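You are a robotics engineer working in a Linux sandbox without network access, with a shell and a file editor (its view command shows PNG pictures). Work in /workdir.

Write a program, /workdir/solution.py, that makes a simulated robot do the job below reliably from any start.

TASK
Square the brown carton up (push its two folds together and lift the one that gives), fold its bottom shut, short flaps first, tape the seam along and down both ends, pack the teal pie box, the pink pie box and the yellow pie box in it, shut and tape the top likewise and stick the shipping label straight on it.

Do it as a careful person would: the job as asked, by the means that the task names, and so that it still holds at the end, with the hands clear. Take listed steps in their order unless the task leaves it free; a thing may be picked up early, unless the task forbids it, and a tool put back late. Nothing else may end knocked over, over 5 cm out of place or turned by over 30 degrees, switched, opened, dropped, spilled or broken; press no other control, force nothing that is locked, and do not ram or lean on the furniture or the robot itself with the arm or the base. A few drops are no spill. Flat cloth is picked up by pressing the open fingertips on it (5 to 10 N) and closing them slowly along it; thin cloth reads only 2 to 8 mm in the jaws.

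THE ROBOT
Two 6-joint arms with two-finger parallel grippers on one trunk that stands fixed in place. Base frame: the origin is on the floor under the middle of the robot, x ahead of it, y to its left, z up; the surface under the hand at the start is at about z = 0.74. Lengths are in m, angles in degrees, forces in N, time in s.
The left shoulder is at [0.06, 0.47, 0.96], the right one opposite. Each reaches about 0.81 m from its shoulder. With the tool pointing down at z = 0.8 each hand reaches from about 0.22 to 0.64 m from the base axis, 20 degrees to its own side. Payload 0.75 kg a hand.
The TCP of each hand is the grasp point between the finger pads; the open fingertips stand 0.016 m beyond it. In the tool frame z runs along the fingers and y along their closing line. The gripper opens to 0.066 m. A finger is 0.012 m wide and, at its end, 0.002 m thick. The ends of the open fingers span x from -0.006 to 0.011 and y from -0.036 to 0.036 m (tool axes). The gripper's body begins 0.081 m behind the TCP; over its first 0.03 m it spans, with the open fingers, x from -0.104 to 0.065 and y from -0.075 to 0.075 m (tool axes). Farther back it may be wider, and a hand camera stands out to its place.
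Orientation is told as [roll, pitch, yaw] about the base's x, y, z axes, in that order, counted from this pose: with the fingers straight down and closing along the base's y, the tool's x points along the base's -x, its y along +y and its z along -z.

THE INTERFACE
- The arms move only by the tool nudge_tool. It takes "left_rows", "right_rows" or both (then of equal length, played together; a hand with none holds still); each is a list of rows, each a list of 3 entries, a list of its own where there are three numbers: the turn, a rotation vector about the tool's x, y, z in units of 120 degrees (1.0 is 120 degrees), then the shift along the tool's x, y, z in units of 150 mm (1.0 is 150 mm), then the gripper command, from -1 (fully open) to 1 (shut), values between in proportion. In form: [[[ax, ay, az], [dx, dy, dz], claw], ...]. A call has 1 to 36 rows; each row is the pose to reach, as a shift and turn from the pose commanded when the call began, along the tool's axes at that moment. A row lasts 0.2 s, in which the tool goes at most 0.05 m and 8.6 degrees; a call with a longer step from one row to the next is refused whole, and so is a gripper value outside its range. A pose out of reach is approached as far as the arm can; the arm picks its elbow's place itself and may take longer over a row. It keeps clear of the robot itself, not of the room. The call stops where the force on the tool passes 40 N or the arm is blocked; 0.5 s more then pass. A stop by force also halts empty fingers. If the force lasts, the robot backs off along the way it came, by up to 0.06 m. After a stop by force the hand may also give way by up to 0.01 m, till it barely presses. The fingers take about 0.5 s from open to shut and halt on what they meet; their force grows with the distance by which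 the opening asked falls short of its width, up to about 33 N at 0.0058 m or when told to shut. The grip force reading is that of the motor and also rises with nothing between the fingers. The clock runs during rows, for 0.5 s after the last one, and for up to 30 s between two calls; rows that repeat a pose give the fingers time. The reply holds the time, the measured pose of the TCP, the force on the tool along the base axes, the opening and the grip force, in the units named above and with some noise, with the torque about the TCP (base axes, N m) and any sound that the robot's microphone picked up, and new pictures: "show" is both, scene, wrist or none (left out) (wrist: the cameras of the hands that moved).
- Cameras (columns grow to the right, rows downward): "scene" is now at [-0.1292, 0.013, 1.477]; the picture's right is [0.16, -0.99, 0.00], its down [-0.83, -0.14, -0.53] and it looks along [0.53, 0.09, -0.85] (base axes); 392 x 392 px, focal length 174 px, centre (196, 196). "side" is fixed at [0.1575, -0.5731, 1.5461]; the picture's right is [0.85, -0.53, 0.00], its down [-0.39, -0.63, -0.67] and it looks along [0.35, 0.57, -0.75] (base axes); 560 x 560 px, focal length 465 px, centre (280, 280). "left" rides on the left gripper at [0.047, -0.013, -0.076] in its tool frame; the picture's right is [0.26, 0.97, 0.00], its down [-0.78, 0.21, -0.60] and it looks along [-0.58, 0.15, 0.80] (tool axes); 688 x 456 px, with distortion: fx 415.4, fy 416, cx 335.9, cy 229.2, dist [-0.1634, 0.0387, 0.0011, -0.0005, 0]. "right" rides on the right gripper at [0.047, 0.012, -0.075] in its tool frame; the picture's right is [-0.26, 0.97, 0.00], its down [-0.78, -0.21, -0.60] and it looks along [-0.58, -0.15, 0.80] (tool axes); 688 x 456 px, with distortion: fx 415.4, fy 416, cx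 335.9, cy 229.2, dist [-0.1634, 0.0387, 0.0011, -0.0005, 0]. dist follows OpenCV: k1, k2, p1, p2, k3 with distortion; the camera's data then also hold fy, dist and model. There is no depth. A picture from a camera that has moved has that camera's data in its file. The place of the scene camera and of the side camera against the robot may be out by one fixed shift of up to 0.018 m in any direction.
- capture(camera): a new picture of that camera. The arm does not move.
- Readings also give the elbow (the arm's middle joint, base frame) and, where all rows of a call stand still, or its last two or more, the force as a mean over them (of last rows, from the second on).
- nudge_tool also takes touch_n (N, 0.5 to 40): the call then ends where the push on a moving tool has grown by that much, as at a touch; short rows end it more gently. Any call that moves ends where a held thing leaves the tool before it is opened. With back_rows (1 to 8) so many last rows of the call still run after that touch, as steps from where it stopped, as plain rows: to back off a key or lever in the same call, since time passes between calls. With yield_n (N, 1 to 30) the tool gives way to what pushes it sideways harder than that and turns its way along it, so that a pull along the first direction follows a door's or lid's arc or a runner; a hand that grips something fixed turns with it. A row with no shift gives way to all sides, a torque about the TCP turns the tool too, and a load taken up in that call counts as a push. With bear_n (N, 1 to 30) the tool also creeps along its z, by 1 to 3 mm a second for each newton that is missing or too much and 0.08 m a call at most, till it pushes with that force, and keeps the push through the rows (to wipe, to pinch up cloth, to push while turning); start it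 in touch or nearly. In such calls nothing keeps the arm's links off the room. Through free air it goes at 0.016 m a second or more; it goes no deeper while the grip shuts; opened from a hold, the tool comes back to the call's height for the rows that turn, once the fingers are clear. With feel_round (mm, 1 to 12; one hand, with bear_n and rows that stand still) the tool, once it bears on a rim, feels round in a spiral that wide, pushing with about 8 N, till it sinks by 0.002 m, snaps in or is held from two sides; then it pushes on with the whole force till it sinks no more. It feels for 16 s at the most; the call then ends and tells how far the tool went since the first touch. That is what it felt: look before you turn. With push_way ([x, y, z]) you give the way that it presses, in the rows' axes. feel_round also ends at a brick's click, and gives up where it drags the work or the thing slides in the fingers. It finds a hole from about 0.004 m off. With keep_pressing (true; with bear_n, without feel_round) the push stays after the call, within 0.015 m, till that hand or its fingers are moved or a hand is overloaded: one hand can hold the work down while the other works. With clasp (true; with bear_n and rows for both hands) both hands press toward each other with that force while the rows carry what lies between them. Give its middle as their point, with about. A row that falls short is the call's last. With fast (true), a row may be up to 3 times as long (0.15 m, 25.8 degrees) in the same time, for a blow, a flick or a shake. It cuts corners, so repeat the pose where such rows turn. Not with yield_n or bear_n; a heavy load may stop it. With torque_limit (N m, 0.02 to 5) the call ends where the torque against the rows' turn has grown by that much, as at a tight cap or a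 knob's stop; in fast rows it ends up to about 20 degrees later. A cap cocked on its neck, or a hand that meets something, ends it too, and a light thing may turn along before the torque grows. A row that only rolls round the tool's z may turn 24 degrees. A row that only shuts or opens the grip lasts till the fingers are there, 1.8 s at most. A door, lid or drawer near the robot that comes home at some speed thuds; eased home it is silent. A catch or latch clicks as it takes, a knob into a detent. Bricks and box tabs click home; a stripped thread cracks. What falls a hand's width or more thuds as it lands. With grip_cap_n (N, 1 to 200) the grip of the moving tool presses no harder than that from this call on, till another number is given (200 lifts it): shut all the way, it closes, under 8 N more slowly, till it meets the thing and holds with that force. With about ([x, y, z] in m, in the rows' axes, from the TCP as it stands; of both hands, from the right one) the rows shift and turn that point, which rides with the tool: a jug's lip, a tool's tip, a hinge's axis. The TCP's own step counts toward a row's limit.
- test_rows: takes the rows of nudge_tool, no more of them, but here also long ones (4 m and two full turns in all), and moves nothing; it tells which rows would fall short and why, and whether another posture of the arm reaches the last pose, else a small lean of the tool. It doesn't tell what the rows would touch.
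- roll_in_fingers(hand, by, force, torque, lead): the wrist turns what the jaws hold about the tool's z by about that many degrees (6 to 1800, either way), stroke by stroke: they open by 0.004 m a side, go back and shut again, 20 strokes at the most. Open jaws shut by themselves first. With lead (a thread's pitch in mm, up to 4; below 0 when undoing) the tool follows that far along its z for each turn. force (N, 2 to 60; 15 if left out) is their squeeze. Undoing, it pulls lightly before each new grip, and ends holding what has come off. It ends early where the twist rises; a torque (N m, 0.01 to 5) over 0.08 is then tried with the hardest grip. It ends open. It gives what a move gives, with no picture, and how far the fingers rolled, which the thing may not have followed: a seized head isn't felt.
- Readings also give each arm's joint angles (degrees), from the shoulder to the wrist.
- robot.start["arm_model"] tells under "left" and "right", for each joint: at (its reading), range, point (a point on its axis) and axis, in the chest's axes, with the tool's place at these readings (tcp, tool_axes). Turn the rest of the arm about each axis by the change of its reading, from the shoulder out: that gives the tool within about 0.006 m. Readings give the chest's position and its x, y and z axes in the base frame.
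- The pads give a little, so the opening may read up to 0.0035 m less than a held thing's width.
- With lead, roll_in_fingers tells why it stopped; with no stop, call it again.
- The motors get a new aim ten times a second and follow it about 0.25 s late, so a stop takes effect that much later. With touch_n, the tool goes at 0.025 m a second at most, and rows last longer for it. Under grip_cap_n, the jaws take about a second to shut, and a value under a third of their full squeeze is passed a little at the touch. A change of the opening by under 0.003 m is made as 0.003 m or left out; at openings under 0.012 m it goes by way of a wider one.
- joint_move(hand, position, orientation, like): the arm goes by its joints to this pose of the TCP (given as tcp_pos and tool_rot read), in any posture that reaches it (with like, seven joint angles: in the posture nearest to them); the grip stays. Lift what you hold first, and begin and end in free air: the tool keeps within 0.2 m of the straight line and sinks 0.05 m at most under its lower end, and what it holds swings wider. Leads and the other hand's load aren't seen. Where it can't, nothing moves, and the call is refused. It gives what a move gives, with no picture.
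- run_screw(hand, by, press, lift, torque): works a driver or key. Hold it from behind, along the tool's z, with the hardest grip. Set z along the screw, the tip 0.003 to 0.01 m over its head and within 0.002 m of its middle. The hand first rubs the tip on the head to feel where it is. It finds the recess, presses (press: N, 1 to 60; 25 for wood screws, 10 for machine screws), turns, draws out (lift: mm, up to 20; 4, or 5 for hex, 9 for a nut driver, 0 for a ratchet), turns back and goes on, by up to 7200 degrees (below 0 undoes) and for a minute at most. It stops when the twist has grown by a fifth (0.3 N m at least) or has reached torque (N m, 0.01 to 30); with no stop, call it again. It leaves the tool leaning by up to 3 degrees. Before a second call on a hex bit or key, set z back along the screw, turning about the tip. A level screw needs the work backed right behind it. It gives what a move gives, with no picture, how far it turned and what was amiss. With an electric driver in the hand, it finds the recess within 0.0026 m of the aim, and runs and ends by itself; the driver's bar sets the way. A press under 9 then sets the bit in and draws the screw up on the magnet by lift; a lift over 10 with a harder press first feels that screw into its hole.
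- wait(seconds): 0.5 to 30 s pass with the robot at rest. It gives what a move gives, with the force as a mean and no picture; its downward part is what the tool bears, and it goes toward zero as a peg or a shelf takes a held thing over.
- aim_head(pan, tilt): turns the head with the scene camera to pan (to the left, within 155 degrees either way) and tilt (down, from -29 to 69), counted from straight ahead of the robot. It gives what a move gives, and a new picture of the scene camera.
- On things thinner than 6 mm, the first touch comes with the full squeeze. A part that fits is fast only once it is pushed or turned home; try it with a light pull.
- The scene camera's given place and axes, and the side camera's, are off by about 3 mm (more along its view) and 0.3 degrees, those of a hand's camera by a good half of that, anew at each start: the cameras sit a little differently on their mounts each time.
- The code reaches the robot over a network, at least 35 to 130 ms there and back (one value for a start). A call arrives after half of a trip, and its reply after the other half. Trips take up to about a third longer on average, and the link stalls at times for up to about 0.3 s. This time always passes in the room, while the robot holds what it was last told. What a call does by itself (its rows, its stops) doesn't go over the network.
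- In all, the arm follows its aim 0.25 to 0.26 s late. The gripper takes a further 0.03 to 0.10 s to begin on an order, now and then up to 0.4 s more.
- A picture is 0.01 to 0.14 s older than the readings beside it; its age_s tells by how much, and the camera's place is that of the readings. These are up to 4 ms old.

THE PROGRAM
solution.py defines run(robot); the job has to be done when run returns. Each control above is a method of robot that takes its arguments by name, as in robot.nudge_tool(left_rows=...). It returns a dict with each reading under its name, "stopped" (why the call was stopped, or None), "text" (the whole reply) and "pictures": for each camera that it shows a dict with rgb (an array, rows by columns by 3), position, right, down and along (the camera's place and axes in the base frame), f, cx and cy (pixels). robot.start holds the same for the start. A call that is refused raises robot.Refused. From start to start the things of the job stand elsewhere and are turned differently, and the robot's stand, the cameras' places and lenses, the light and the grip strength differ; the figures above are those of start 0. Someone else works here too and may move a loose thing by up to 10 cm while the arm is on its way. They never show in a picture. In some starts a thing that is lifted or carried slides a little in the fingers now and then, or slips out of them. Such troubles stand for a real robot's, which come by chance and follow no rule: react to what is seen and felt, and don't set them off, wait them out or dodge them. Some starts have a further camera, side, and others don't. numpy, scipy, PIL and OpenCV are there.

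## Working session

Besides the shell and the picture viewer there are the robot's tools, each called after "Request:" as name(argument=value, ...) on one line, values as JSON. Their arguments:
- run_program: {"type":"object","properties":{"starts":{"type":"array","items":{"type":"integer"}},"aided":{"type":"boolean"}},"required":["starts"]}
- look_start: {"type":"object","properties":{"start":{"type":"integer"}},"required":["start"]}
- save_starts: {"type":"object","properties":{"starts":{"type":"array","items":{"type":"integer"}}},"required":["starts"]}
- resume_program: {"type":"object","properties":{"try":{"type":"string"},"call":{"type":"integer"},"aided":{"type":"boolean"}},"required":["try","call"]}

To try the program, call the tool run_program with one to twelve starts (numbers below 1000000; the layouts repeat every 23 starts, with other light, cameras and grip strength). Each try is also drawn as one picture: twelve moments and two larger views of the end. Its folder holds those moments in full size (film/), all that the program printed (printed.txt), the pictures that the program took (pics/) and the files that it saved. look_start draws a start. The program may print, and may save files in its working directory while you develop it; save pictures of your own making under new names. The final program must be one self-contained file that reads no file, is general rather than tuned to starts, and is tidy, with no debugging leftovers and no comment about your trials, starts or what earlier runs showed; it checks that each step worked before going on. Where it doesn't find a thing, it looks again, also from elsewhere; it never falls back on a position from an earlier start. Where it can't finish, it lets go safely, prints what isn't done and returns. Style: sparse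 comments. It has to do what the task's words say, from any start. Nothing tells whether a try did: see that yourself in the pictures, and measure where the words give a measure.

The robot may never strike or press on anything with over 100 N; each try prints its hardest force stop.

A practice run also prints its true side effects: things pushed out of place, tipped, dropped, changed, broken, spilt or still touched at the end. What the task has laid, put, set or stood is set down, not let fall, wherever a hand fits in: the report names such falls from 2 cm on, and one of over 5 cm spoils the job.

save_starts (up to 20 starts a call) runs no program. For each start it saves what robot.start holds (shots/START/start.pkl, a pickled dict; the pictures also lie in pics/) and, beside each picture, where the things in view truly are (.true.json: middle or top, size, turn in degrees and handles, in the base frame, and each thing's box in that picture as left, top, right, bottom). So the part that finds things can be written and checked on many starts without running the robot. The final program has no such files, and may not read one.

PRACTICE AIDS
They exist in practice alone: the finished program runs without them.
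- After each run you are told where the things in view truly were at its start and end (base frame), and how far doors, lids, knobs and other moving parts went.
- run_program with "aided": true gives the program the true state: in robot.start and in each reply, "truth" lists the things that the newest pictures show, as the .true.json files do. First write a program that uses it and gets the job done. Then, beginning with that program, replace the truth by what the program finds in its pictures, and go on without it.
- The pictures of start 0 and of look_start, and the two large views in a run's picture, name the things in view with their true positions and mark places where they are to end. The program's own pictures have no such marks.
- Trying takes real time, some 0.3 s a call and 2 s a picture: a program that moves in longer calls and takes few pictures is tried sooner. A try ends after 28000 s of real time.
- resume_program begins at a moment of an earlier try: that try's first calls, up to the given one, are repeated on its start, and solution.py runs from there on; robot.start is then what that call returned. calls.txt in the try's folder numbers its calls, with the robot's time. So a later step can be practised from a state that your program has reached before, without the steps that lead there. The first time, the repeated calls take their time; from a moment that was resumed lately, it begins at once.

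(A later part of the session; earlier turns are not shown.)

```bash
cd /workdir && cat src/f_bot.py src/g_survey.py src/h_square.py
```

```text
# ---------------------------------------------------------------- the robot in its room

def box(*spans):
    return block(ZERO, np.eye(3), *spans)


def gap(points, corners):
    """Signed distances from points to a block."""
    edges = corners[[4, 2, 1]] - corners[0]
    sizes = np.linalg.norm(edges, axis=1)
    local = (points - corners[0]) @ (edges / sizes[:, None]).T
    beyond = np.maximum(-local, local - sizes)
    return np.linalg.norm(beyond.clip(0), axis=-1) + beyond.max(-1).clip(max=0)


def clearance(balls, blocks):
    centres, radii = balls
    return min((gap(centres, corners) - radii).min() for corners in blocks)


AWAY = {name: Aim(np.array([0.36, 0.45 * side, 1.08]), from_rpy(ZERO), 0.066) for name, side in zip(HANDS, (1, -1))}


class Bot(Mover):
    """Looks with the cameras and moves round the things that it knows of."""

    def __init__(self, robot):
        super().__init__(robot)
        self.head, self.white = np.zeros(6), {}
        self.edge = self.carton = self.before = self.gun = self.label = None
        self.pies, self.packed = {}, []
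        self.things = {'robot': [box((-0.5, 0.16), (-0.7, 0.7), (0, 0.825))],
                       'table': [box((0.18, 1.2), (-1, 1), (0, TABLE))],
                       'leaflet': [box((0.72, 1.2), (-0.45, 0.05), (0, 1.0))],
                       'unknown': [box((0.18, 1.2), (-1, 1), (0, 0.82))]}

    def snap(self, name):
        arms = self.left.bodies() + self.right.bodies()
        picture = self.robot.capture(camera=name)['pictures'][name]
        view = View(name, picture, arms, self.hands[name].reading if name in HANDS else None)
        self.place(view)
        return view

    def place(self, view):
        hand = self.hands.get(view.name)
        view.place(*((hand.mount, hand.arm, hand.offset) if hand else (self.head,)))

    def view(self, name):
        view = self.snap(name)
        view.balance(self.white[name])
        return view

    def face(self, name, target, distance, turn=0, tilt=-20):
        """Points a hand's camera at the target, from as steeply above it as the hand can get."""
        hand = self.hands[name]
        for aim in (hand.viewing(target, turn, t, 0, distance) for t in range(tilt, 60, 6)):
            if hand.reaches(aim, 0.2) and self.room(hand, hand.posture(aim)) > 0.03:
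                return self.travel(name, aim)
        raise Trouble('the %s hand cannot get a view' % name)

    def touch(self, depth=0.004, **aims):
        """Presses along each aim's force, and returns for each hand the step from its aim to the surface."""
        ways = {name: unit(aim.F) for name, aim in aims.items()}
        self.go(step=0.006, hold=1, **{name: aim.moved(ways[name] * depth) for name, aim in aims.items()})
        return [way * (way @ (self.hands[name].now.p - aims[name].p)) for name, way in ways.items()]

    def withdraw(self, by=0.07, **shifts):
        """Takes the force off the hands, then moves each by its shift and lifts it."""
        self.go(**{name: self.hands[name].aim.pushing() for name in shifts})
        self.go(**{name: self.hands[name].aim.moved(shift) for name, shift in shifts.items()})
        self.go(**{name: self.hands[name].aim.up(by) for name in shifts})

    def obstacles(self, *but):
        blocks = [corners for name, thing in self.things.items() if name not in but for corners in thing]
        return blocks + (self.carton.parts() if self.carton and 'carton' not in but else [])

    def room(self, hand, q):
        """How far the arm in the posture q stays from everything."""
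        centres, radii = balls = hand.balls(q)
        others, sizes = (self.right if hand is self.left else self.left).balls()
        apart = np.linalg.norm(centres[::3, None] - others[::2], axis=-1) - radii[::3, None] - sizes[::2]
        return min(clearance(balls, self.obstacles()), apart.min() - 0.02)

    def travel(self, name, aim, then=()):
        """Goes to an aim through free air, in a posture that suits the aims that follow."""
        hand = self.hands[name]
        goal = hand.posture(aim, then)
        need(hand.arm.solve(aim.p, aim.R, goal)[1] > -1, 'the %s hand cannot reach its place' % name)

        def raised(q, by):
            p, R = hand.arm.pose(q)
            inward = unit((hand.arm.shoulder - p) * [1, 1, 0])
            return hand.arm.solve(p + by * (Z + 0.4 * inward), R, q)[0]

        def margin(route):
            legs = zip([hand.q] + route, route)
            return min(self.room(hand, q) for a, b in legs for q in np.linspace(a, b, 2 + int(abs(b - a).max() / 0.15)))

        enough = min(0.03, self.room(hand, hand.q), self.room(hand, goal)) - 0.004
        routes = [[goal]]
        for by in (0.06, 0.12, 0.2):
            first, last = raised(hand.q, by), raised(goal, by)
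            routes += [[first, goal], [last, goal], [first, last, goal]]
        routes.append([first, hand.posture(AWAY[name]), last, goal])
        for q in next((route for route in routes if margin(route) > enough), None) or max(routes, key=margin):
            self.swing(hand, q, aim.w if q is goal else None)
        if hand.lost or abs(hand.q - hand.joints).max() > 0.04:
            self.jump(hand, goal)
        if aim.w is not None and aim.w != hand.w:
            self.grip(name, aim.w, 1)


# ---------------------------------------------------------------- survey and calibration

HEAD_AIMS = (-6, 38), (-12, 50), (4, 46)
CALIBRATION_VIEWS = {
    'left': [(-50, 20, 10, 0.36), (-40, 20, 30, 0.33), (-50, 20, -80, 0.27), (-30, 20, -100, 0.31), (10, 20, 40, 0.3),
             (40, 20, 0, 0.35), (70, 20, 100, 0.35)],
    'right': [(80, 20, 0, 0.41), (100, -40, -10, 0.27), (10, -15, -90, 0.27), (-20, 20, -10, 0.34), (-70, 20, -30, 0.36),
              (-100, -50, -80, 0.34), (-30, -5, 100, 0.26)]}


def find_flat(view):
    return find(view, FLAT, (0.5, -0.15), 0.33)


def survey(bot):
    """Finds the table's edge and the flat carton with the scene camera."""
    for name in HANDS:
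        bot.travel(name, AWAY[name])
    for pan, tilt in HEAD_AIMS:
        bot.call('aim_head', pan=pan, tilt=tilt)
        view = bot.snap('scene')
        bot.white['scene'] = table_white([view])
        view.balance(bot.white['scene'])
        bot.edge = table_edge(view)
        place = find_flat(view)
        if place is not None:
            bot.carton = Lying(*place, 2)
            return view
    raise Trouble('the flat carton was not found')


def calibration_views(bot, hand):
    views = []
    for how in CALIBRATION_VIEWS[hand.name]:
        aim = hand.viewing(bot.carton.at(0, 0.18, 0) + Y * (0.08 if hand is bot.left else -0.02), *how)
        inward = unit((hand.arm.shoulder - aim.p) * [1, 1, 0])
        for slid in (aim.moved(inward * by) for by in np.arange(0, 0.13, 0.02)):
            if hand.reaches(slid, 0.15) and bot.room(hand, hand.posture(slid)) > 0.03:
                bot.travel(hand.name, slid)
                bot.grip(hand.name, hand.w, 1)
                views.append(bot.snap(hand.name))
                break
    bot.travel(hand.name, AWAY[hand.name])
    bot.white[hand.name] = table_white(views)
    for view in views:
        view.balance(bot.white[hand.name])
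    return views


def solve_calibration(bot, views):
    """Fits the joints' offsets and the cameras' mounts so that all views agree on the flat carton."""
    def shape(values):
        bot.head = values[3:9]
        for hand, own in zip(bot.hands.values(), values[9:].reshape(2, 12)):
            hand.q = hand.q + own[:6] - hand.offset
            hand.offset, hand.mount = own[:6], own[6:]
        for view in views:
            bot.place(view)
        return FLAT.shape(values[:3])

    def mount(shift, turn):
        return np.r_[[shift] * 3, np.radians([turn] * 3)]

    arm = np.r_[np.radians([1, 0.5, 0.5, 2, 2, 2]), mount(0.002, 0.2)]
    found = fit(shape, np.r_[bot.carton.values[:3], np.zeros(30)], np.r_[0.02, 0.02, 3, mount(0.012, 0.3), arm, arm],
                views, BROWN, (0.045, 0.025, 0.012, 0.006, 0.003, 0.002), 0.0003)
    shape(found.values)
    return found


def calibrate(bot):
    before = survey(bot)
    views = [view for hand in bot.hands.values() for view in calibration_views(bot, hand)]
    after = bot.view('scene')
    place = find_flat(after)
    need(place is not None and abs((place - bot.carton.values[:3]) / [0.003, 0.003, 1]).max() < 1, 'the carton was moved')
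    found = solve_calibration(bot, [before, after] + views)
    need(found.match > 0.7, 'the cameras do not agree on the carton')
    bot.carton, bot.edge, bot.before = Lying(*found.values[:3], 2), table_edge(after), after


def seek(bot, name, kind, spots, distance, tilt=-20, reach=0.26):
    """Looks for a thing with a hand's camera, at one spot after the other."""
    for spot in spots:
        bot.face(name, np.r_[spot[:2], TABLE + 0.03], distance, tilt=tilt)
        place = find(bot.view(name), kind, spot, reach, bot.carton.parts())
        if place is not None:
            return place
    raise Trouble('the %s was not found' % kind.name)


def find_gun(bot):
    bot.gun = seek(bot, 'right', GUN, [(0.5, -0.53), (0.5, -0.62), (0.55, -0.42), (0.4, -0.5)], 0.38)
    bot.things['gun'] = gun_blocks(bot.gun)


def find_label(bot):
    bot.label = seek(bot, 'left', LABEL, [(0.66, 0.13), (0.62, 0.24), (0.62, 0.02)], 0.42, 20, 0.2)
    bot.things['feeder'] = feeder_blocks(bot.label)


def note_pie(bot, colour, place):
    bot.pies[colour], bot.things[colour] = place, pie_parts(place)


def find_pies(bot):
    """Finds the pie boxes that are still to be packed."""
    wanted = [colour for colour in PIES if colour not in bot.packed]
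    for spot in ((0.44, 0.2), (0.42, 0.29), (0.42, 0.08), (0.52, 0.2), (0.34, 0.2), (0.45, -0.1)):
        bot.face('left', np.r_[spot, PIE_LEVEL], 0.42)
        view = bot.view('left')
        for colour in list(wanted):
            place = find(view, PIES[colour], spot, 0.24, bot.carton.parts())
            if place is not None:
                note_pie(bot, colour, place)
                wanted.remove(colour)
        if not wanted:
            return
    raise Trouble('the %s pie box was not found' % wanted[0])


def find_things(bot):
    find_gun(bot)
    find_pies(bot)
    find_label(bot)
    bot.things.pop('unknown', None)


# ---------------------------------------------------------------- looking at the carton

def refit(views, guess):
    """The carton that the views show near the guess, and a score up to 1."""
    found = fit(lambda values: guess.like(*values).parts(), guess.values, guess.spread, views, BROWN, wobble=0.003)
    carton = guess.like(*found.values)
    parts = carton.parts()
    whole = [view for view in views if view.depth(np.concatenate(parts)).min() > 0.02]
    return found.match - 2 * np.mean([misfit(view, parts, BROWN) for view in whole]), carton


def scan_flaps(views, carton):
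    """Turns one flap after the other to where it best fills the carton's silhouette."""
    votes = [evidence(view, BROWN) * (view.hidden == 0) / view.scale ** 2 for view in views]

    def filled(flaps):
        parts = carton.with_flaps(*flaps).parts()
        return sum(vote[view.silhouette(parts) > 0].sum() for view, vote in zip(views, votes))

    flaps = list(carton.flaps)
    for i in (FAR, NEAR, LEFT, RIGHT):
        angles = [flaps[i], *range(-60, 91, 10)]
        scores = [filled(flaps[:i] + [angle] + flaps[i + 1:]) - 1.2e-3 * (angle != flaps[i]) for angle in angles]
        flaps[i] = angles[int(np.argmax(scores))]
    return carton.with_flaps(*flaps)


def recognise(views, guess):
    score, carton = best = refit(views, guess)
    if isinstance(carton, Standing) and score > 0:
        other = scan_flaps(views, carton)
        if abs(np.subtract(other.flaps, carton.flaps)).max() > 9:
            best = max(best, refit(views, other), key=lambda result: result[0])
    return best


def look(bot, *names, also=()):
    """Measures the carton with the scene camera and those of the named hands, which move off it for that."""
    for name in names:
        bot.face(name, bot.carton.centre, 0.42, -21 if name == 'left' else 32, 5)
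    views = [bot.view(name) for name in ('scene', *names)]
    results = [recognise(views, bot.carton)]
    if results[0][0] < 0.6:
        votes = evidence(views[0], BROWN)
        for guess in [bot.carton, *bot.carton.variants(), *also]:
            places = [(guess.x, guess.y, guess.yaw + by) for by in range(-45, 46, 9)]
            place = search(views[0], votes, lambda values: guess.like(*values).parts(), places, 0.15, 0.008)[1]
            results.append(recognise(views, guess.like(*place)))
    score, carton = max(results, key=lambda result: result[0])
    need(score > 0.3, 'the carton was not recognised')
    bot.carton, bot.before = carton, views[0]
    return views


def vacated(before, after, parts):
    """The share of the carton's picture that has given way to something else."""
    was = (before.silhouette(parts) > 0) & (before.share(BROWN) > 1.2 * BROWN.share)
    gone = was & (after.share(BROWN) < 0.7 * BROWN.share) & (after.hidden == 0)
    return cv2.morphologyEx(gone.astype(np.uint8), cv2.MORPH_OPEN, np.ones((2, 2), np.uint8)).sum() / (was.sum() + 1)


def still_there(bot):
    need(vacated(bot.before, bot.view('scene'), bot.carton.parts()) < 0.03, 'the carton has been moved')


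# ---------------------------------------------------------------- squaring up

def flat_place(bot):
    """Where both hands can work on the flat carton, clear of the feeder."""
    for y in np.arange(-0.075, -0.12, -0.01):
        place = np.array([max(0.47, bot.edge + 0.152), y, -90])
        if clearance((np.concatenate(FLAT.shape(place)), 0), bot.things['feeder']) > 0.005:
            break
    return place


def drag_flat(bot):
    """Slides the flat carton into place under the fingertips."""
    goal = flat_place(bot)

    def finger(hand, along, lean, *place):
        spot = Lying(*place, 2).at(0, along, 0.009)
        return tip(spot, leaning(lean, bearing(spot - hand.arm.shoulder), True), 0, -2.5 * Z)

    for _ in range(4):
        start = np.array(bot.carton.values[:3])
        if abs((start - goal) / [0.008, 0.012, 4]).max() < 1:
            return
        leans = [lean for lean in range(10, 50, 4)
                 if all(bot.left.reaches(finger(bot.left, 0.03, lean, *place).up(0.02), 0.2) for place in (start, goal))]
        if leans:
            spots, end = {'left': (bot.left, 0.03, leans[0]), 'right': (bot.right, 0.27, 15)}, goal
        else:
            spots, end = {'right': (bot.right, 0.18, 25)}, np.r_[goal[:2], start[2]]

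        def fingers(*place):
            return tuple(finger(*spot, *place) for spot in spots.values())

        aims = dict(zip(spots, fingers(*start)))
        for name, aim in aims.items():
            bot.travel(name, aim.pushing().up(0.05 + SHORT * sin(bot.carton.corner)).back(0.02))
        still_there(bot)
        bot.go(**{name: aim.pushing().up(0.015) for name, aim in aims.items()})
        offsets = bot.touch(**aims)
        paths = zip(*sweep_of(fingers, [start, end], 0.008))
        bot.follow(**{name: [aim.moved(offset) for aim in path] for name, offset, path in zip(spots, offsets, paths)})
        bot.settle(*spots, within=0.003, limit=0.04)
        bot.carton = Lying(*end, 2)
        bot.withdraw(0.05, **{name: 0.015 * Z for name in spots})
        look(bot, *HANDS)
    raise Trouble('the flat carton could not be slid into place')


def lift_fold(bot):
    """Holds the lower layer by the strip that sticks out from under the upper one, and lifts the right fold."""
    flat = bot.carton

    def holder(away, height, F=ZERO):
        return tip(flat.at(away, min(0.112, flat.y + 0.19), height + 0.0015), flat.axes @ leaning(48, -5, flip=-1), 0, F)

    def beside(away, along, height, F=ZERO):
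        return tip(flat.at(away, along, height + 0.0015), flat.axes @ leaning(45, 90), 0.06, F, y=-0.03)

    def off_gun(away):
        return min(0.012, clearance(bot.right.balls(bot.right.posture(beside(away, 0.38, 0))), bot.things['gun']))

    lifter = partial(beside, max((-0.065, -0.045, -0.025, -0.085), key=off_gun))

    def arc(angle):
        radius = np.interp(angle, (0, 30), (0.139, 0.13))
        return lifter(LONG + radius * cos(angle) + BOARD * sin(angle), radius * sin(angle) + BOARD * (1 - cos(angle)))

    def holding():
        return 0.0015 < bot.left.tip[2] - TABLE - 0.0015 - left[2] < 0.0062

    bot.travel('left', holder(-0.138, 0.07).back(0.03))
    bot.travel('right', lifter(0.38, 0.06).back(0.03))
    still_there(bot)
    bot.go(left=holder(-0.138, 0.02), right=lifter(0.38, 0.02))
    left, right = bot.touch(left=holder(-0.138, 0, -3 * Z), right=lifter(0.38, 0, -3 * Z))
    bot.go(step=0.005, hold=1, left=holder(-0.136, 0.0062).moved(left), right=lifter(0.38, 0, -1.5 * Z).moved(right))
    for away in (-0.13, -0.124, -0.118):
        bot.settle('left', within=0.001, tries=2)
        bot.go(step=0.002, hold=1, left=holder(away, 0.0062).moved(left))
    bot.go(step=0.002, hold=1, left=holder(-0.118, 0.003, flat.away - 8 * Z).moved(left))
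    need(holding(), 'the fingers missed the lower layer')
    bot.go(step=0.004, hold=1, right=lifter(0.348, 0, -1.5 * Z).moved(right))
    for angles in ((1, 15), (15, 40), (40, 127), (127, 50)):
        bot.follow(right=[aim.moved(right) for aim in sweep_of(arc, [(angle,) for angle in angles], 0.012)])
        need(holding(), 'the lower layer slipped away')
    bot.carton = flat.like(*flat.values[:3], 56)
    bot.withdraw(left=0.008 * Z - 0.005 * flat.away, right=0.05 * flat.along)
    look(bot, *HANDS)
    need(bot.carton.corner >= 45, 'the carton did not open')


def left_fold(carton, corner, along=0.0, lean=45):
    """The open fingers low on the left wall."""
    spot = carton.at(0, 0.014 * cos(corner) / sin(corner) - 0.004 + along, 0.017)
    return tip(spot, carton.axes @ leaning(lean, -90, True), 0.06, x=-0.004)


def right_fold(carton, corner, down=0.0, push=0.0):
    """The fingers astride the upper right fold; they open with it, so that they don't wedge."""
    half = min(0.033, 0.041 * sin(corner / 2) + BOARD * cos(corner / 2))
    depth = (half * cos(corner / 2) - BOARD) / sin(corner / 2)
    R = carton.axes @ leaning(90 - corner / 2, 90)
    fold = carton.at(0, LONG + SHORT * cos(corner), BOARD + SHORT * sin(corner))
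    return tip(fold + R[:, 2] * depth, R, min(0.066, 2 * half + 0.005), push * R[:, 2] - down * Z)


def push_folds(bot):
    """Pushes the two folds together, then bends the creases on until the carton stays square."""
    carton = bot.carton
    shift = max(0, carton.at(0, 0, 0)[1] + 0.05)
    start = left_fold(carton, carton.corner, -0.016, 25 if shift > 0.03 else 45)
    bot.travel('left', start.up(0.09))
    still_there(bot)
    bot.go(step=0.02, left=start)
    bot.go(step=0.012, turn=3, hold=1, left=left_fold(carton, carton.corner, shift))
    bot.carton = carton.like(*carton.at(0, LONG / 2 + shift, 0)[:2])
    look(bot, 'right')
    carton = bot.carton
    need(carton.corner > 38, 'the carton sank back')
    start = right_fold(carton, carton.corner)
    bot.travel('right', start.back(0.06).up(0.02).opened(0.066))
    bot.go(right=start.back(0.04).opened(0.066))
    bot.go(step=0.01, right=start.opened(0.066), left=left_fold(carton, carton.corner))
    bot.go(hold=1, right=start)
    corners = np.linspace(min(carton.corner, 85), 92, 12)
    bot.follow(left=[left_fold(carton, corner) for corner in corners],
               right=[right_fold(carton, corner, push=1.5) for corner in corners])
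    bot.go(right=right_fold(carton, 92, 4))
    bot.withdraw(0.03, left=0.03 * Z - 0.04 * carton.along)
    bot.go(left=bot.left.aim.moved(0.1 * Z - 0.12 * carton.along - 0.08 * carton.away))
    bot.follow(right=[right_fold(carton, corner, np.interp(corner, (92, 130), (4, 1.5))) for corner in np.linspace(92, 142, 12)]
               + [right_fold(carton, corner, np.interp(corner, (92, 130), (0, 1))) for corner in np.linspace(142, 88, 12)])
    bot.carton = carton.like(*carton.values[:3], 76)
    bot.withdraw(0.03, right=0.04 * Z + 0.04 * carton.along)
    look(bot, *HANDS)
    need(bot.carton.corner >= 68, 'the carton did not stay square')


def square_up(bot):
    if isinstance(bot.carton, Standing):
        return
    if bot.carton.corner < 45:
        drag_flat(bot)
        lift_fold(bot)
    if bot.carton.corner < 68:
        push_folds(bot)


def pinch(bot, name, aim, then=(), back=0.06, up=0.03, check=True):
    """Takes hold of a flap."""
    ready = aim.pushing().opened(0.04)
    bot.travel(name, ready.back(back).up(up), [aim, *then])
    if check:
        still_there(bot)
    bot.go(**{name: ready.back(0.04)})
    bot.go(step=0.015, **{name: ready})
    bot.settle(name)
    bot.grip(name, 0, 3, grip_cap_n=200)
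    need(0.001 < bot.hands[name].width < 0.006, 'the fingers missed the flap')


def let_go(bot, name, back=0.06):
    hand = bot.hands[name]
    bot.go(hold=1, **{name: hand.aim.pushing().opened(0.025)})
    bot.go(**{name: hand.aim.back(back)})


def upturned(bot):
    return max(0.405, bot.edge + 0.095), -0.125, 90


def turn_over(bot):
    """Takes the carton by a bottom flap and stands it on its top flaps."""
    if isinstance(bot.carton, Standing):
        return
    lying = bot.carton
    standing = Standing(*upturned(bot), lying.corner, 0, 0, 0, 0, inverted=True)

    def held(x, y, z, yaw, turn):
        a = heading(yaw)
        inward = about(a, turn) @ heading(yaw - 90)
        return Aim(np.array([x, y, z]) - inward * 0.056, frame(inward * cos(16) + a * sin(16), np.cross(a, inward)), 0)

    start = lying.centre - lying.away * HEIGHT / 2 + Z * (SHORT * sin(lying.corner) + BOARD) / 2
    end, yaw = standing.at(0, (SHORT + BOARD) / 2), lying.yaw + 180
    keys = [(*start, yaw, 0), (*start + 0.02 * Z, yaw, 0)]
    for turn in range(15, 91, 15):
        x, y, _ = start + (end - start) * (turn / 90) ** 2
        keys.append((x, y, TABLE + 0.017 + 0.156 * cos(turn) + 0.177 * sin(turn), yaw + (90 - yaw) * turn / 90, turn))
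    path, landing = sweep_of(held, keys), sweep_of(held, [keys[-1], (*end + 0.01 * Z, 90, 92), (*end, 90, 90)], 0.005)
    pinch(bot, 'right', held(*keys[0]), path, 0.05, 0.07)
    bot.right.carry(0.8)
    try:
        bot.follow(right=path)
        bot.carton = standing
        bot.follow(right=landing)
    finally:
        bot.right.carry()
    let_go(bot, 'right')
    look(bot, *HANDS, also=[lying])
    need(isinstance(bot.carton, Standing), 'the carton did not stand up')
```

```bash
cd /workdir && cat src/i_fold.py src/j_tape.py
```

```text
# ---------------------------------------------------------------- folding the flaps

WORK = 0.397, -0.114, 150
FOLDED = 30


def flap_pinch(carton, side, angle=0, along=0.0, lean=0, flip=-1, F=ZERO):
    """The jaws round a long flap: side is 1 for the far one and -1 for the near one."""
    edge, normal = flap_axes(carton.far * side, angle)
    hinge = carton.at(along - side * SHORT / 2 * cos(carton.corner), side * SHORT / 2 * sin(carton.corner))
    R = frame(-edge * cos(lean) - carton.a * sin(lean), flip * side * normal)
    return Aim(hinge + edge * 0.055 + normal * BOARD / 2, R, 0, F)


def short_push(carton, end, angle, far, lean, side, gap=0.0, force=0.0, radius=None):
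    """The shut fingers on the outside of a short flap: end is 1 for the left one and -1 for the right one."""
    out = carton.a * end
    edge, normal = flap_axes(out, angle)
    radius = radius or np.interp(angle, (50, 100, 135), (0.064, 0.045, 0.035))
    hinge = carton.at(end * LONG / 2 - far * cos(carton.corner), far, -0.004)
    R = about(-carton.a, side) @ leaning(np.interp(angle, (0, 60, 130), lean), bearing(-out), flip=-end)
    return tip(hinge + edge * radius + normal * (BOARD + 0.002 + gap), R, 0, -normal * force)


def squared_about(carton, side):
    """The carton with right corners and its far or near wall left in place."""
    return carton.like(*carton.at(-side * SHORT / 2 * cos(carton.corner))[:2], carton.yaw, 90)


def slide(bot, goal, side=-1, along=0.0, via=()):
    """Drags the standing carton by a long flap to the goal (x, y, yaw), and keeps hold of it."""
    carton = bot.carton
    angle = carton.flaps[FAR if side > 0 else NEAR]

    def held(*place):
        return flap_pinch(carton.like(*place), side, angle, along)

    path = sweep_of(held, [carton.values[:3], *via, goal], 0.012, 4)
    pinch(bot, 'right', held(*carton.values[:3]), path)
    bot.follow(right=path)
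    bot.settle('right', within=0.002, limit=0.03)
    bot.carton = carton.like(*goal)


def near_to(carton, goal, within=(0.01, 0.01, 5)):
    return (abs(np.subtract(carton.values[:3], goal)) < within).all()


def fold_left_short(bot):
    """The right hand holds the far wall while the left one squares the corners and folds the left flap."""
    carton = bot.carton
    square = squared_about(carton, 1)
    pinch(bot, 'right', flap_pinch(carton, 1, carton.flaps[FAR], -0.05, -16))
    hold = bot.right.aim

    def push(angle, far=0.058, **how):
        return short_push(square, 1, angle, far, (35, 28, 16), 24, **how)

    start = push(0, -0.055, gap=0.02 + SHORT * max(0, cos(carton.corner)), radius=0.01)
    bot.travel('left', start.up(0.1), [push(angle) for angle in range(0, 140, 20)])
    bot.go(left=start)
    bot.go(step=0.008, hold=1, left=push(0, -0.055, gap=-0.003, force=0.5, radius=0.01))
    bot.go(left=push(0, -0.055, gap=0.025, radius=0.01))
    bot.go(left=push(0, gap=0.025))
    bot.settle('left')
    bot.go(step=0.008, left=push(0))
    angles = np.arange(2, 137, 4)
    bot.follow(left=[push(angle, force=2) for angle in angles],
               right=[hold.pushing(square.a * np.interp(angle, (0, 10, 100, 130), (0, 2, 2, 0))) for angle in angles])
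    bot.follow(left=[push(angle) for angle in range(130, 45, -8)], right=[hold])
    bot.carton = square.with_flaps(left=66)
    bot.withdraw(0.04, left=0.04 * square.a - 0.02 * square.far + 0.04 * Z)
    let_go(bot, 'right')
    look(bot, *HANDS)


def fold_right_short(bot):
    """The left hand holds the near wall while the right one folds the right flap."""
    carton = bot.carton
    pinch(bot, 'left', flap_pinch(carton, -1, carton.flaps[NEAR], 0.065, 30, 1))
    hold = bot.left.aim

    def push(angle, **how):
        return short_push(carton, -1, angle, np.interp(angle, (70, 115), (-0.035, 0.015)), (30, 25, 16),
                          np.interp(angle, (70, 120), (0, 12)), **how)

    bot.travel('right', push(0, gap=0.03).up(0.05), [push(angle) for angle in range(0, 130, 20)])
    bot.go(right=push(0, gap=0.03))
    bot.go(step=0.008, right=push(0))
    angles = np.arange(4, 122, 4)
    bot.follow(right=[push(angle, force=min(4, 1 + angle / 4)) for angle in angles],
               left=[hold.pushing(-carton.a * np.interp(angle, (0, 30, 60, 100), (1, 4.5, 4, 0))) for angle in angles])
    bot.follow(right=[push(angle) for angle in range(116, 40, -8)], left=[hold])
    bot.carton = carton.with_flaps(right=53)
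    bot.withdraw(right=ZERO)
    let_go(bot, 'left')
    look(bot, *HANDS)


def fold_bottom_shorts(bot):
    for flap, fold in ((LEFT, fold_left_short), (RIGHT, fold_right_short)):
        if bot.carton.flaps[flap] < FOLDED:
            bot.carton = bot.carton.facing(90)
            if not near_to(bot.carton, upturned(bot), (0.025, 0.025, 12)):
                slide(bot, upturned(bot))
                let_go(bot, 'right')
                look(bot, *HANDS)
            fold(bot)
            need(bot.carton.flaps[flap] >= FOLDED, 'a short flap did not stay folded')


def fold_top_shorts(bot):
    """Both hands fold the short flaps at once, so that their pushes cancel."""
    carton = bot.carton
    if min(carton.flaps[LEFT], carton.flaps[RIGHT]) >= FOLDED:
        return

    def push(angle, **how):
        sides = {'left': (1, np.interp(angle, (60, 120), (0, 10))), 'right': (-1, np.interp(angle, (60, 120), (20, 10)))}
        return {name: short_push(carton, end, angle, 0, (28, 25, 18), side, **how) for name, (end, side) in sides.items()}

    def play(steps):
        bot.follow(**{name: [step[name] for step in steps] for name in HANDS})

    for name, aim in push(0, gap=0.025).items():
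        bot.travel(name, aim.up(0.05), [push(angle)[name] for angle in range(0, 140, 20)])
    still_there(bot)
    bot.go(**push(0, gap=0.025))
    bot.go(step=0.008, **push(0))
    play([push(angle, force=min(3, 1 + angle / 4)) for angle in range(2, 132, 4)])
    play([push(angle) for angle in range(126, 50, -8)])
    bot.carton = carton.with_flaps(left=66, right=66)
    bot.withdraw(0.08, left=ZERO, right=ZERO)
    look(bot, *HANDS)
    need(min(bot.carton.flaps[LEFT], bot.carton.flaps[RIGHT]) >= FOLDED, 'the short flaps did not stay folded')


def bring_to_work(bot):
    """Puts the carton where it is shut, taped and labelled."""
    for _ in range(3):
        bot.carton = bot.carton.facing(WORK[2])
        if near_to(bot.carton, WORK):
            return
        slide(bot, WORK)
        let_go(bot, 'right')
        look(bot, *HANDS)
    need(near_to(bot.carton, WORK, (0.02, 0.02, 8)), 'the carton could not be slid into place')


def near_sweep(carton, angle, gap=0.0, force=0.0):
    """One finger of the left hand on the near flap; once that is shut, the other one rests on the far flap."""
    w = 0.034
    edge, normal = flap_axes(-carton.far, angle)
    spot = carton.at(0.05, w / 2 - SHORT / 2, 0.004) + edge * (SHORT - w) / 2 + normal * (BOARD + gap)
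    return tip(spot, leaning(45, carton.yaw + 180, True, -1), w, -normal * force)


def shut_long_flaps(bot):
    """Ends with the left hand holding both long flaps down."""
    carton = bot.carton
    far, near = carton.flaps[FAR], carton.flaps[NEAR]

    def twist(angle, down=0.0):
        return flap_pinch(carton, 1, angle, 0.09, 50, F=-down * Z)

    def across_shorts(height, far=0.015, down=0.0):
        R = about(-carton.a, 20) @ leaning(46.5, carton.yaw)
        return tip(carton.at(0.055, far, height), R, 0, -down * Z, x=0.006)

    def on_far_flap(angle, down=0.0):
        height = BOARD + 0.002 + (SHORT / 2 - 0.02) * cos(angle) / sin(angle)
        return tip(carton.at(-0.04, 0.02, height), leaning(25, carton.yaw, True), 0, -down * Z)

    pinch(bot, 'left', twist(far), [twist(angle) for angle in range(0, 80, 10)])
    if far < 30:
        bot.travel('right', across_shorts(0.13))
        bot.go(right=across_shorts(0.05))
        bot.go(step=0.008, hold=1, right=across_shorts(-0.005, down=10))
        bot.follow(left=[twist(angle, 2) for angle in np.linspace(far, 40, 9)])
        bot.go(right=across_shorts(0.02, 0.005))
        bot.go(right=across_shorts(0.11, 0))
    bot.follow(left=[twist(angle, 4) for angle in np.linspace(max(far, 40), 70, 7)])
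    bot.carton = carton.with_flaps(70, near, 88, 88)
    bot.travel('right', on_far_flap(70).up(0.09))
    bot.go(right=on_far_flap(70).up(0.012))
    bot.go(step=0.005, right=on_far_flap(70, 4))
    bot.go(hold=1, left=twist(70).opened(0.008))
    bot.go(step=0.015, left=twist(70).opened(0.008).back(0.04))
    bot.go(step=0.004, hold=1, right=on_far_flap(90, 10))
    need(bot.right.tip[2] < carton.top[2] + 0.017, 'the far flap did not shut')
    bot.go(left=bot.left.aim.moved(0.09 * Z + 0.01 * carton.a))
    bot.carton = carton.with_flaps(90, near, 89, 89)
    look(bot, 'left')
    carton = bot.carton
    near = min(carton.flaps[NEAR], 80)
    start = near_sweep(carton, near, 0.016)
    bot.travel('left', start.up(0.04), [near_sweep(carton, angle) for angle in range(0, 91, 15)])
    bot.go(step=0.015, left=start)
    bot.settle('left', within=0.003)
    bot.go(step=0.006, left=near_sweep(carton, near))
    bot.follow(left=[near_sweep(carton, angle, force=np.interp((angle - near) / (90 - near), (0, 0.33, 1), (1, 4, 7)))
                     for angle in np.linspace(near, 90, 18)])
    bot.go(hold=1, left=near_sweep(carton, 90, force=9))
    bot.carton = carton.with_flaps(90, 90, 90, 90)
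    bot.withdraw(0.03, right=0.02 * Z)
    bot.go(right=bot.right.aim.moved(0.07 * Z + 0.08 * heading(carton.yaw + 130)))
    look(bot, 'right')
    need(min(bot.carton.flaps) > 75, 'the flaps did not shut')


# ---------------------------------------------------------------- taping

ROLLER = 0.012


class Grip:
    """How the gun sits in the right hand: the fingers' pitch, and the TCP's place along and over the handle."""

    def __init__(self, pitch, along=-0.19, over=-0.006):
        self.values = pitch, along, over
        self.R, self.p = from_rpy((0, -pitch, 0)) @ about(Z, 180), np.array([along, 0.033, over])

    def parts(self, aim):
        axes = aim.R @ self.R.T
        return gun_parts(aim.p - axes @ self.p, axes.T)

    def load(self, hand):
        outline = np.concatenate([*gun_parts(ZERO, np.eye(3)), box((-ROLLER, ROLLER), (-ROLLER, 0.03), (-0.026, 0.026))])
        hand.carry(4.5, (outline - self.p) @ self.R, ([-0.13, 0.045, 0] - self.p) @ self.R, -self.p @ self.R)

    def rolling(self, carton, along, height, lean, F=ZERO):
        """The roller's middle over the seam, with the handle leaning ahead."""
        forward, ahead = -Z * cos(lean) - carton.a * sin(lean), carton.a * cos(lean) - Z * sin(lean)
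        axes = np.column_stack([forward, -ahead, -carton.far])
        return Aim(carton.at(along, 0, height) + axes @ self.p, axes @ self.R, 0, F)


def on_handle(gun, roll, lean=25, along=-0.183, over=-0.002):
    axes = about(Z, gun[2])
    R = axes @ about(X, roll) @ from_rpy((0, -lean, 0)) @ about(Z, 180)
    return Aim(np.r_[gun[:2], GUN_LEVEL] + axes @ [along, 0.033, over], R, 0.045)


def handle_roll(bot):
    """The tilt across the handle that keeps the wrist off its limits and its straight posture."""
    def ease(roll):
        aim = on_handle(bot.gun, roll)
        return min(0.4, bot.right.ease([aim.back(by) for by in (0.08, 0.04, 0)] + [aim.up(by) for by in (0.04, 0.08, 0.12)]))

    return max((-12, 12, -6, 6, 0), key=ease)


def take_gun(bot):
    for _ in range(3):
        find_gun(bot)
        roll = handle_roll(bot)
        aim = on_handle(bot.gun, roll)
        bot.travel('right', aim.back(0.1).opened(0.066), [aim.back(0.05), aim, aim.up(0.04), aim.up(0.08), aim.up(0.12)])
        closer = fit(lying_gun, bot.gun, (0.006, 0.006, 2), [bot.view('right')], RED, (0.012, 0.006, 0.003, 0.002))
        if closer.match > 0.4:
            bot.gun = closer.values
            break
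    else:
        raise Trouble('the tape gun was not seen from close by')
    aim = on_handle(bot.gun, roll)
    bot.go(right=aim.back(0.05))
    bot.go(step=0.015, hold=1, right=aim)
    bot.settle('right')
    bot.grip('right', 0, 4, grip_cap_n=200)
    need(0.017 < bot.right.width < 0.027, 'the fingers missed the handle of the tape gun')
    del bot.things['gun']
    Grip(50).load(bot.right)
    bot.go(step=0.015, hold=2, right=bot.right.aim.up(0.12))


def measure_grip(bot, grip):
    views = [bot.view('right'), bot.view('scene')]
    return Grip(*grip.values)


def return_gun(bot, grip):
    """Lays the gun where it was taken from; it comes down nose first and levels itself in the fingers."""
    aim = on_handle(bot.gun, handle_roll(bot), 28, *grip.values[1:]).opened(0)
    hand = bot.right
    bot.travel('right', aim.up(0.13), [aim.up(0.08), aim.up(0.04), aim, aim.back(0.04), aim.back(0.08)])
    bot.go(step=0.02, right=aim.up(0.1))
    hand.weight = 2
    bot.go(step=0.008, right=aim.up(0.02))
    hand.carry()
    bot.go(step=0.005, hold=1, right=aim.up(0.003))
    bot.grip('right', 0.045)
    bot.go(right=hand.aim.back(0.08))
    bot.things['gun'] = gun_blocks(bot.gun)


def steadying(carton, down=0.0):
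    return tip(carton.at(0.03, 0.058, 0.005), leaning(48, carton.yaw + 90, True), 0.05, -down * Z)


def run_tape(bot, grip):
    """Rolls up one end, along the seam and down the other end; the corners are rounded in the air."""
    carton = bot.carton
    wall, top = LONG / 2 + BOARD + ROLLER, BOARD / 2 + ROLLER

    def roller(along, height, lean, F=ZERO):
        return grip.rolling(carton, along, height, lean, F)

    bot.go(right=roller(-wall - 0.02, 0.035, -15))
    bot.go(right=roller(-wall - 0.014, -0.054, -15))
    bot.settle('right', limit=0.03)
    [inward] = bot.touch(right=roller(-wall, -0.054, -15, 3 * carton.a))
    bot.go(step=0.005, right=roller(-wall, -0.008, -15, 3 * carton.a).moved(inward))
    bot.go(hold=1, right=roller(-wall - 0.006, -0.008, -15))
    bot.go(step=0.008, right=roller(-wall - 0.006, top + 0.014, -15))
    bot.go(step=0.008, right=roller(-0.097, top + 0.012, -15))
    bot.settle('right', limit=0.03)
    [down] = bot.touch(right=roller(-0.097, top, -15, -5 * Z))
    force = 0.4 * carton.a - 5.3 * Z
    bot.go(step=0.006, right=roller(-0.06, top, -15, force).moved(down))
    bot.go(step=0.006, turn=3, right=roller(0, top, 10, force).moved(down))
    bot.withdraw(0.015, left=0.015 * Z)
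    bot.go(left=steadying(carton).up(0.03))
    bot.go(left=steadying(carton))
    bot.go(hold=1, left=steadying(carton, 8))
    bot.go(step=0.006, hold=1, right=roller(0.098, top, 10, force).moved(down))
    bot.go(right=roller(0.1, top + 0.008, 10).moved(down))
    bot.go(step=0.008, turn=5, right=roller(wall + 0.014, top + 0.006, 58).moved(down))
    bot.go(step=0.008, right=roller(wall + 0.013, -0.01, 60).moved(down))
    bot.settle('right', limit=0.03)
    [inward] = bot.touch(right=roller(wall, -0.011, 60, -3 * carton.a).moved(down))
    bot.go(step=0.005, hold=1, right=roller(wall, -0.053, 60, -3 * carton.a - 0.5 * Z).moved(down + inward))
    bot.go(right=roller(wall + 0.004, -0.053, 60).moved(down))
    away = (0.004, -0.053, 60), (0.015, -0.056, 55), (0.03, -0.056, 40), (0.055, -0.04, 30), (0.07, 0, 25), (0.07, 0.04, 25), (0.04, 0.09, 20)
    bot.follow(right=sweep_of(lambda out, *rest: roller(wall + out, *rest), away, 0.01, 3))
    bot.withdraw(0.03, left=0.02 * Z)
    bot.go(left=bot.left.aim.moved(0.06 * Z + 0.12 * heading(carton.yaw - 60)), right=roller(0.05, 0.13, 10))


def shut_and_tape(bot):
    shut_long_flaps(bot)
    grip = Grip(50)
    course = [grip.rolling(bot.carton, *key) for key in ((-0.14, 0.035, -15), (-0.12, -0.05, -15), (0, 0.015, 10), (0.12, -0.05, 60))]
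    take_gun(bot)
    try:
        bot.travel('right', course[0], course)
        bot.settle('right', limit=0.03)
        grip = measure_grip(bot, grip)
        grip.load(bot.right)
        run_tape(bot, grip)
    finally:
        return_gun(bot, grip)
    look(bot, *HANDS)
    need(min(bot.carton.flaps) > 75, 'the tape does not hold the flaps')
```

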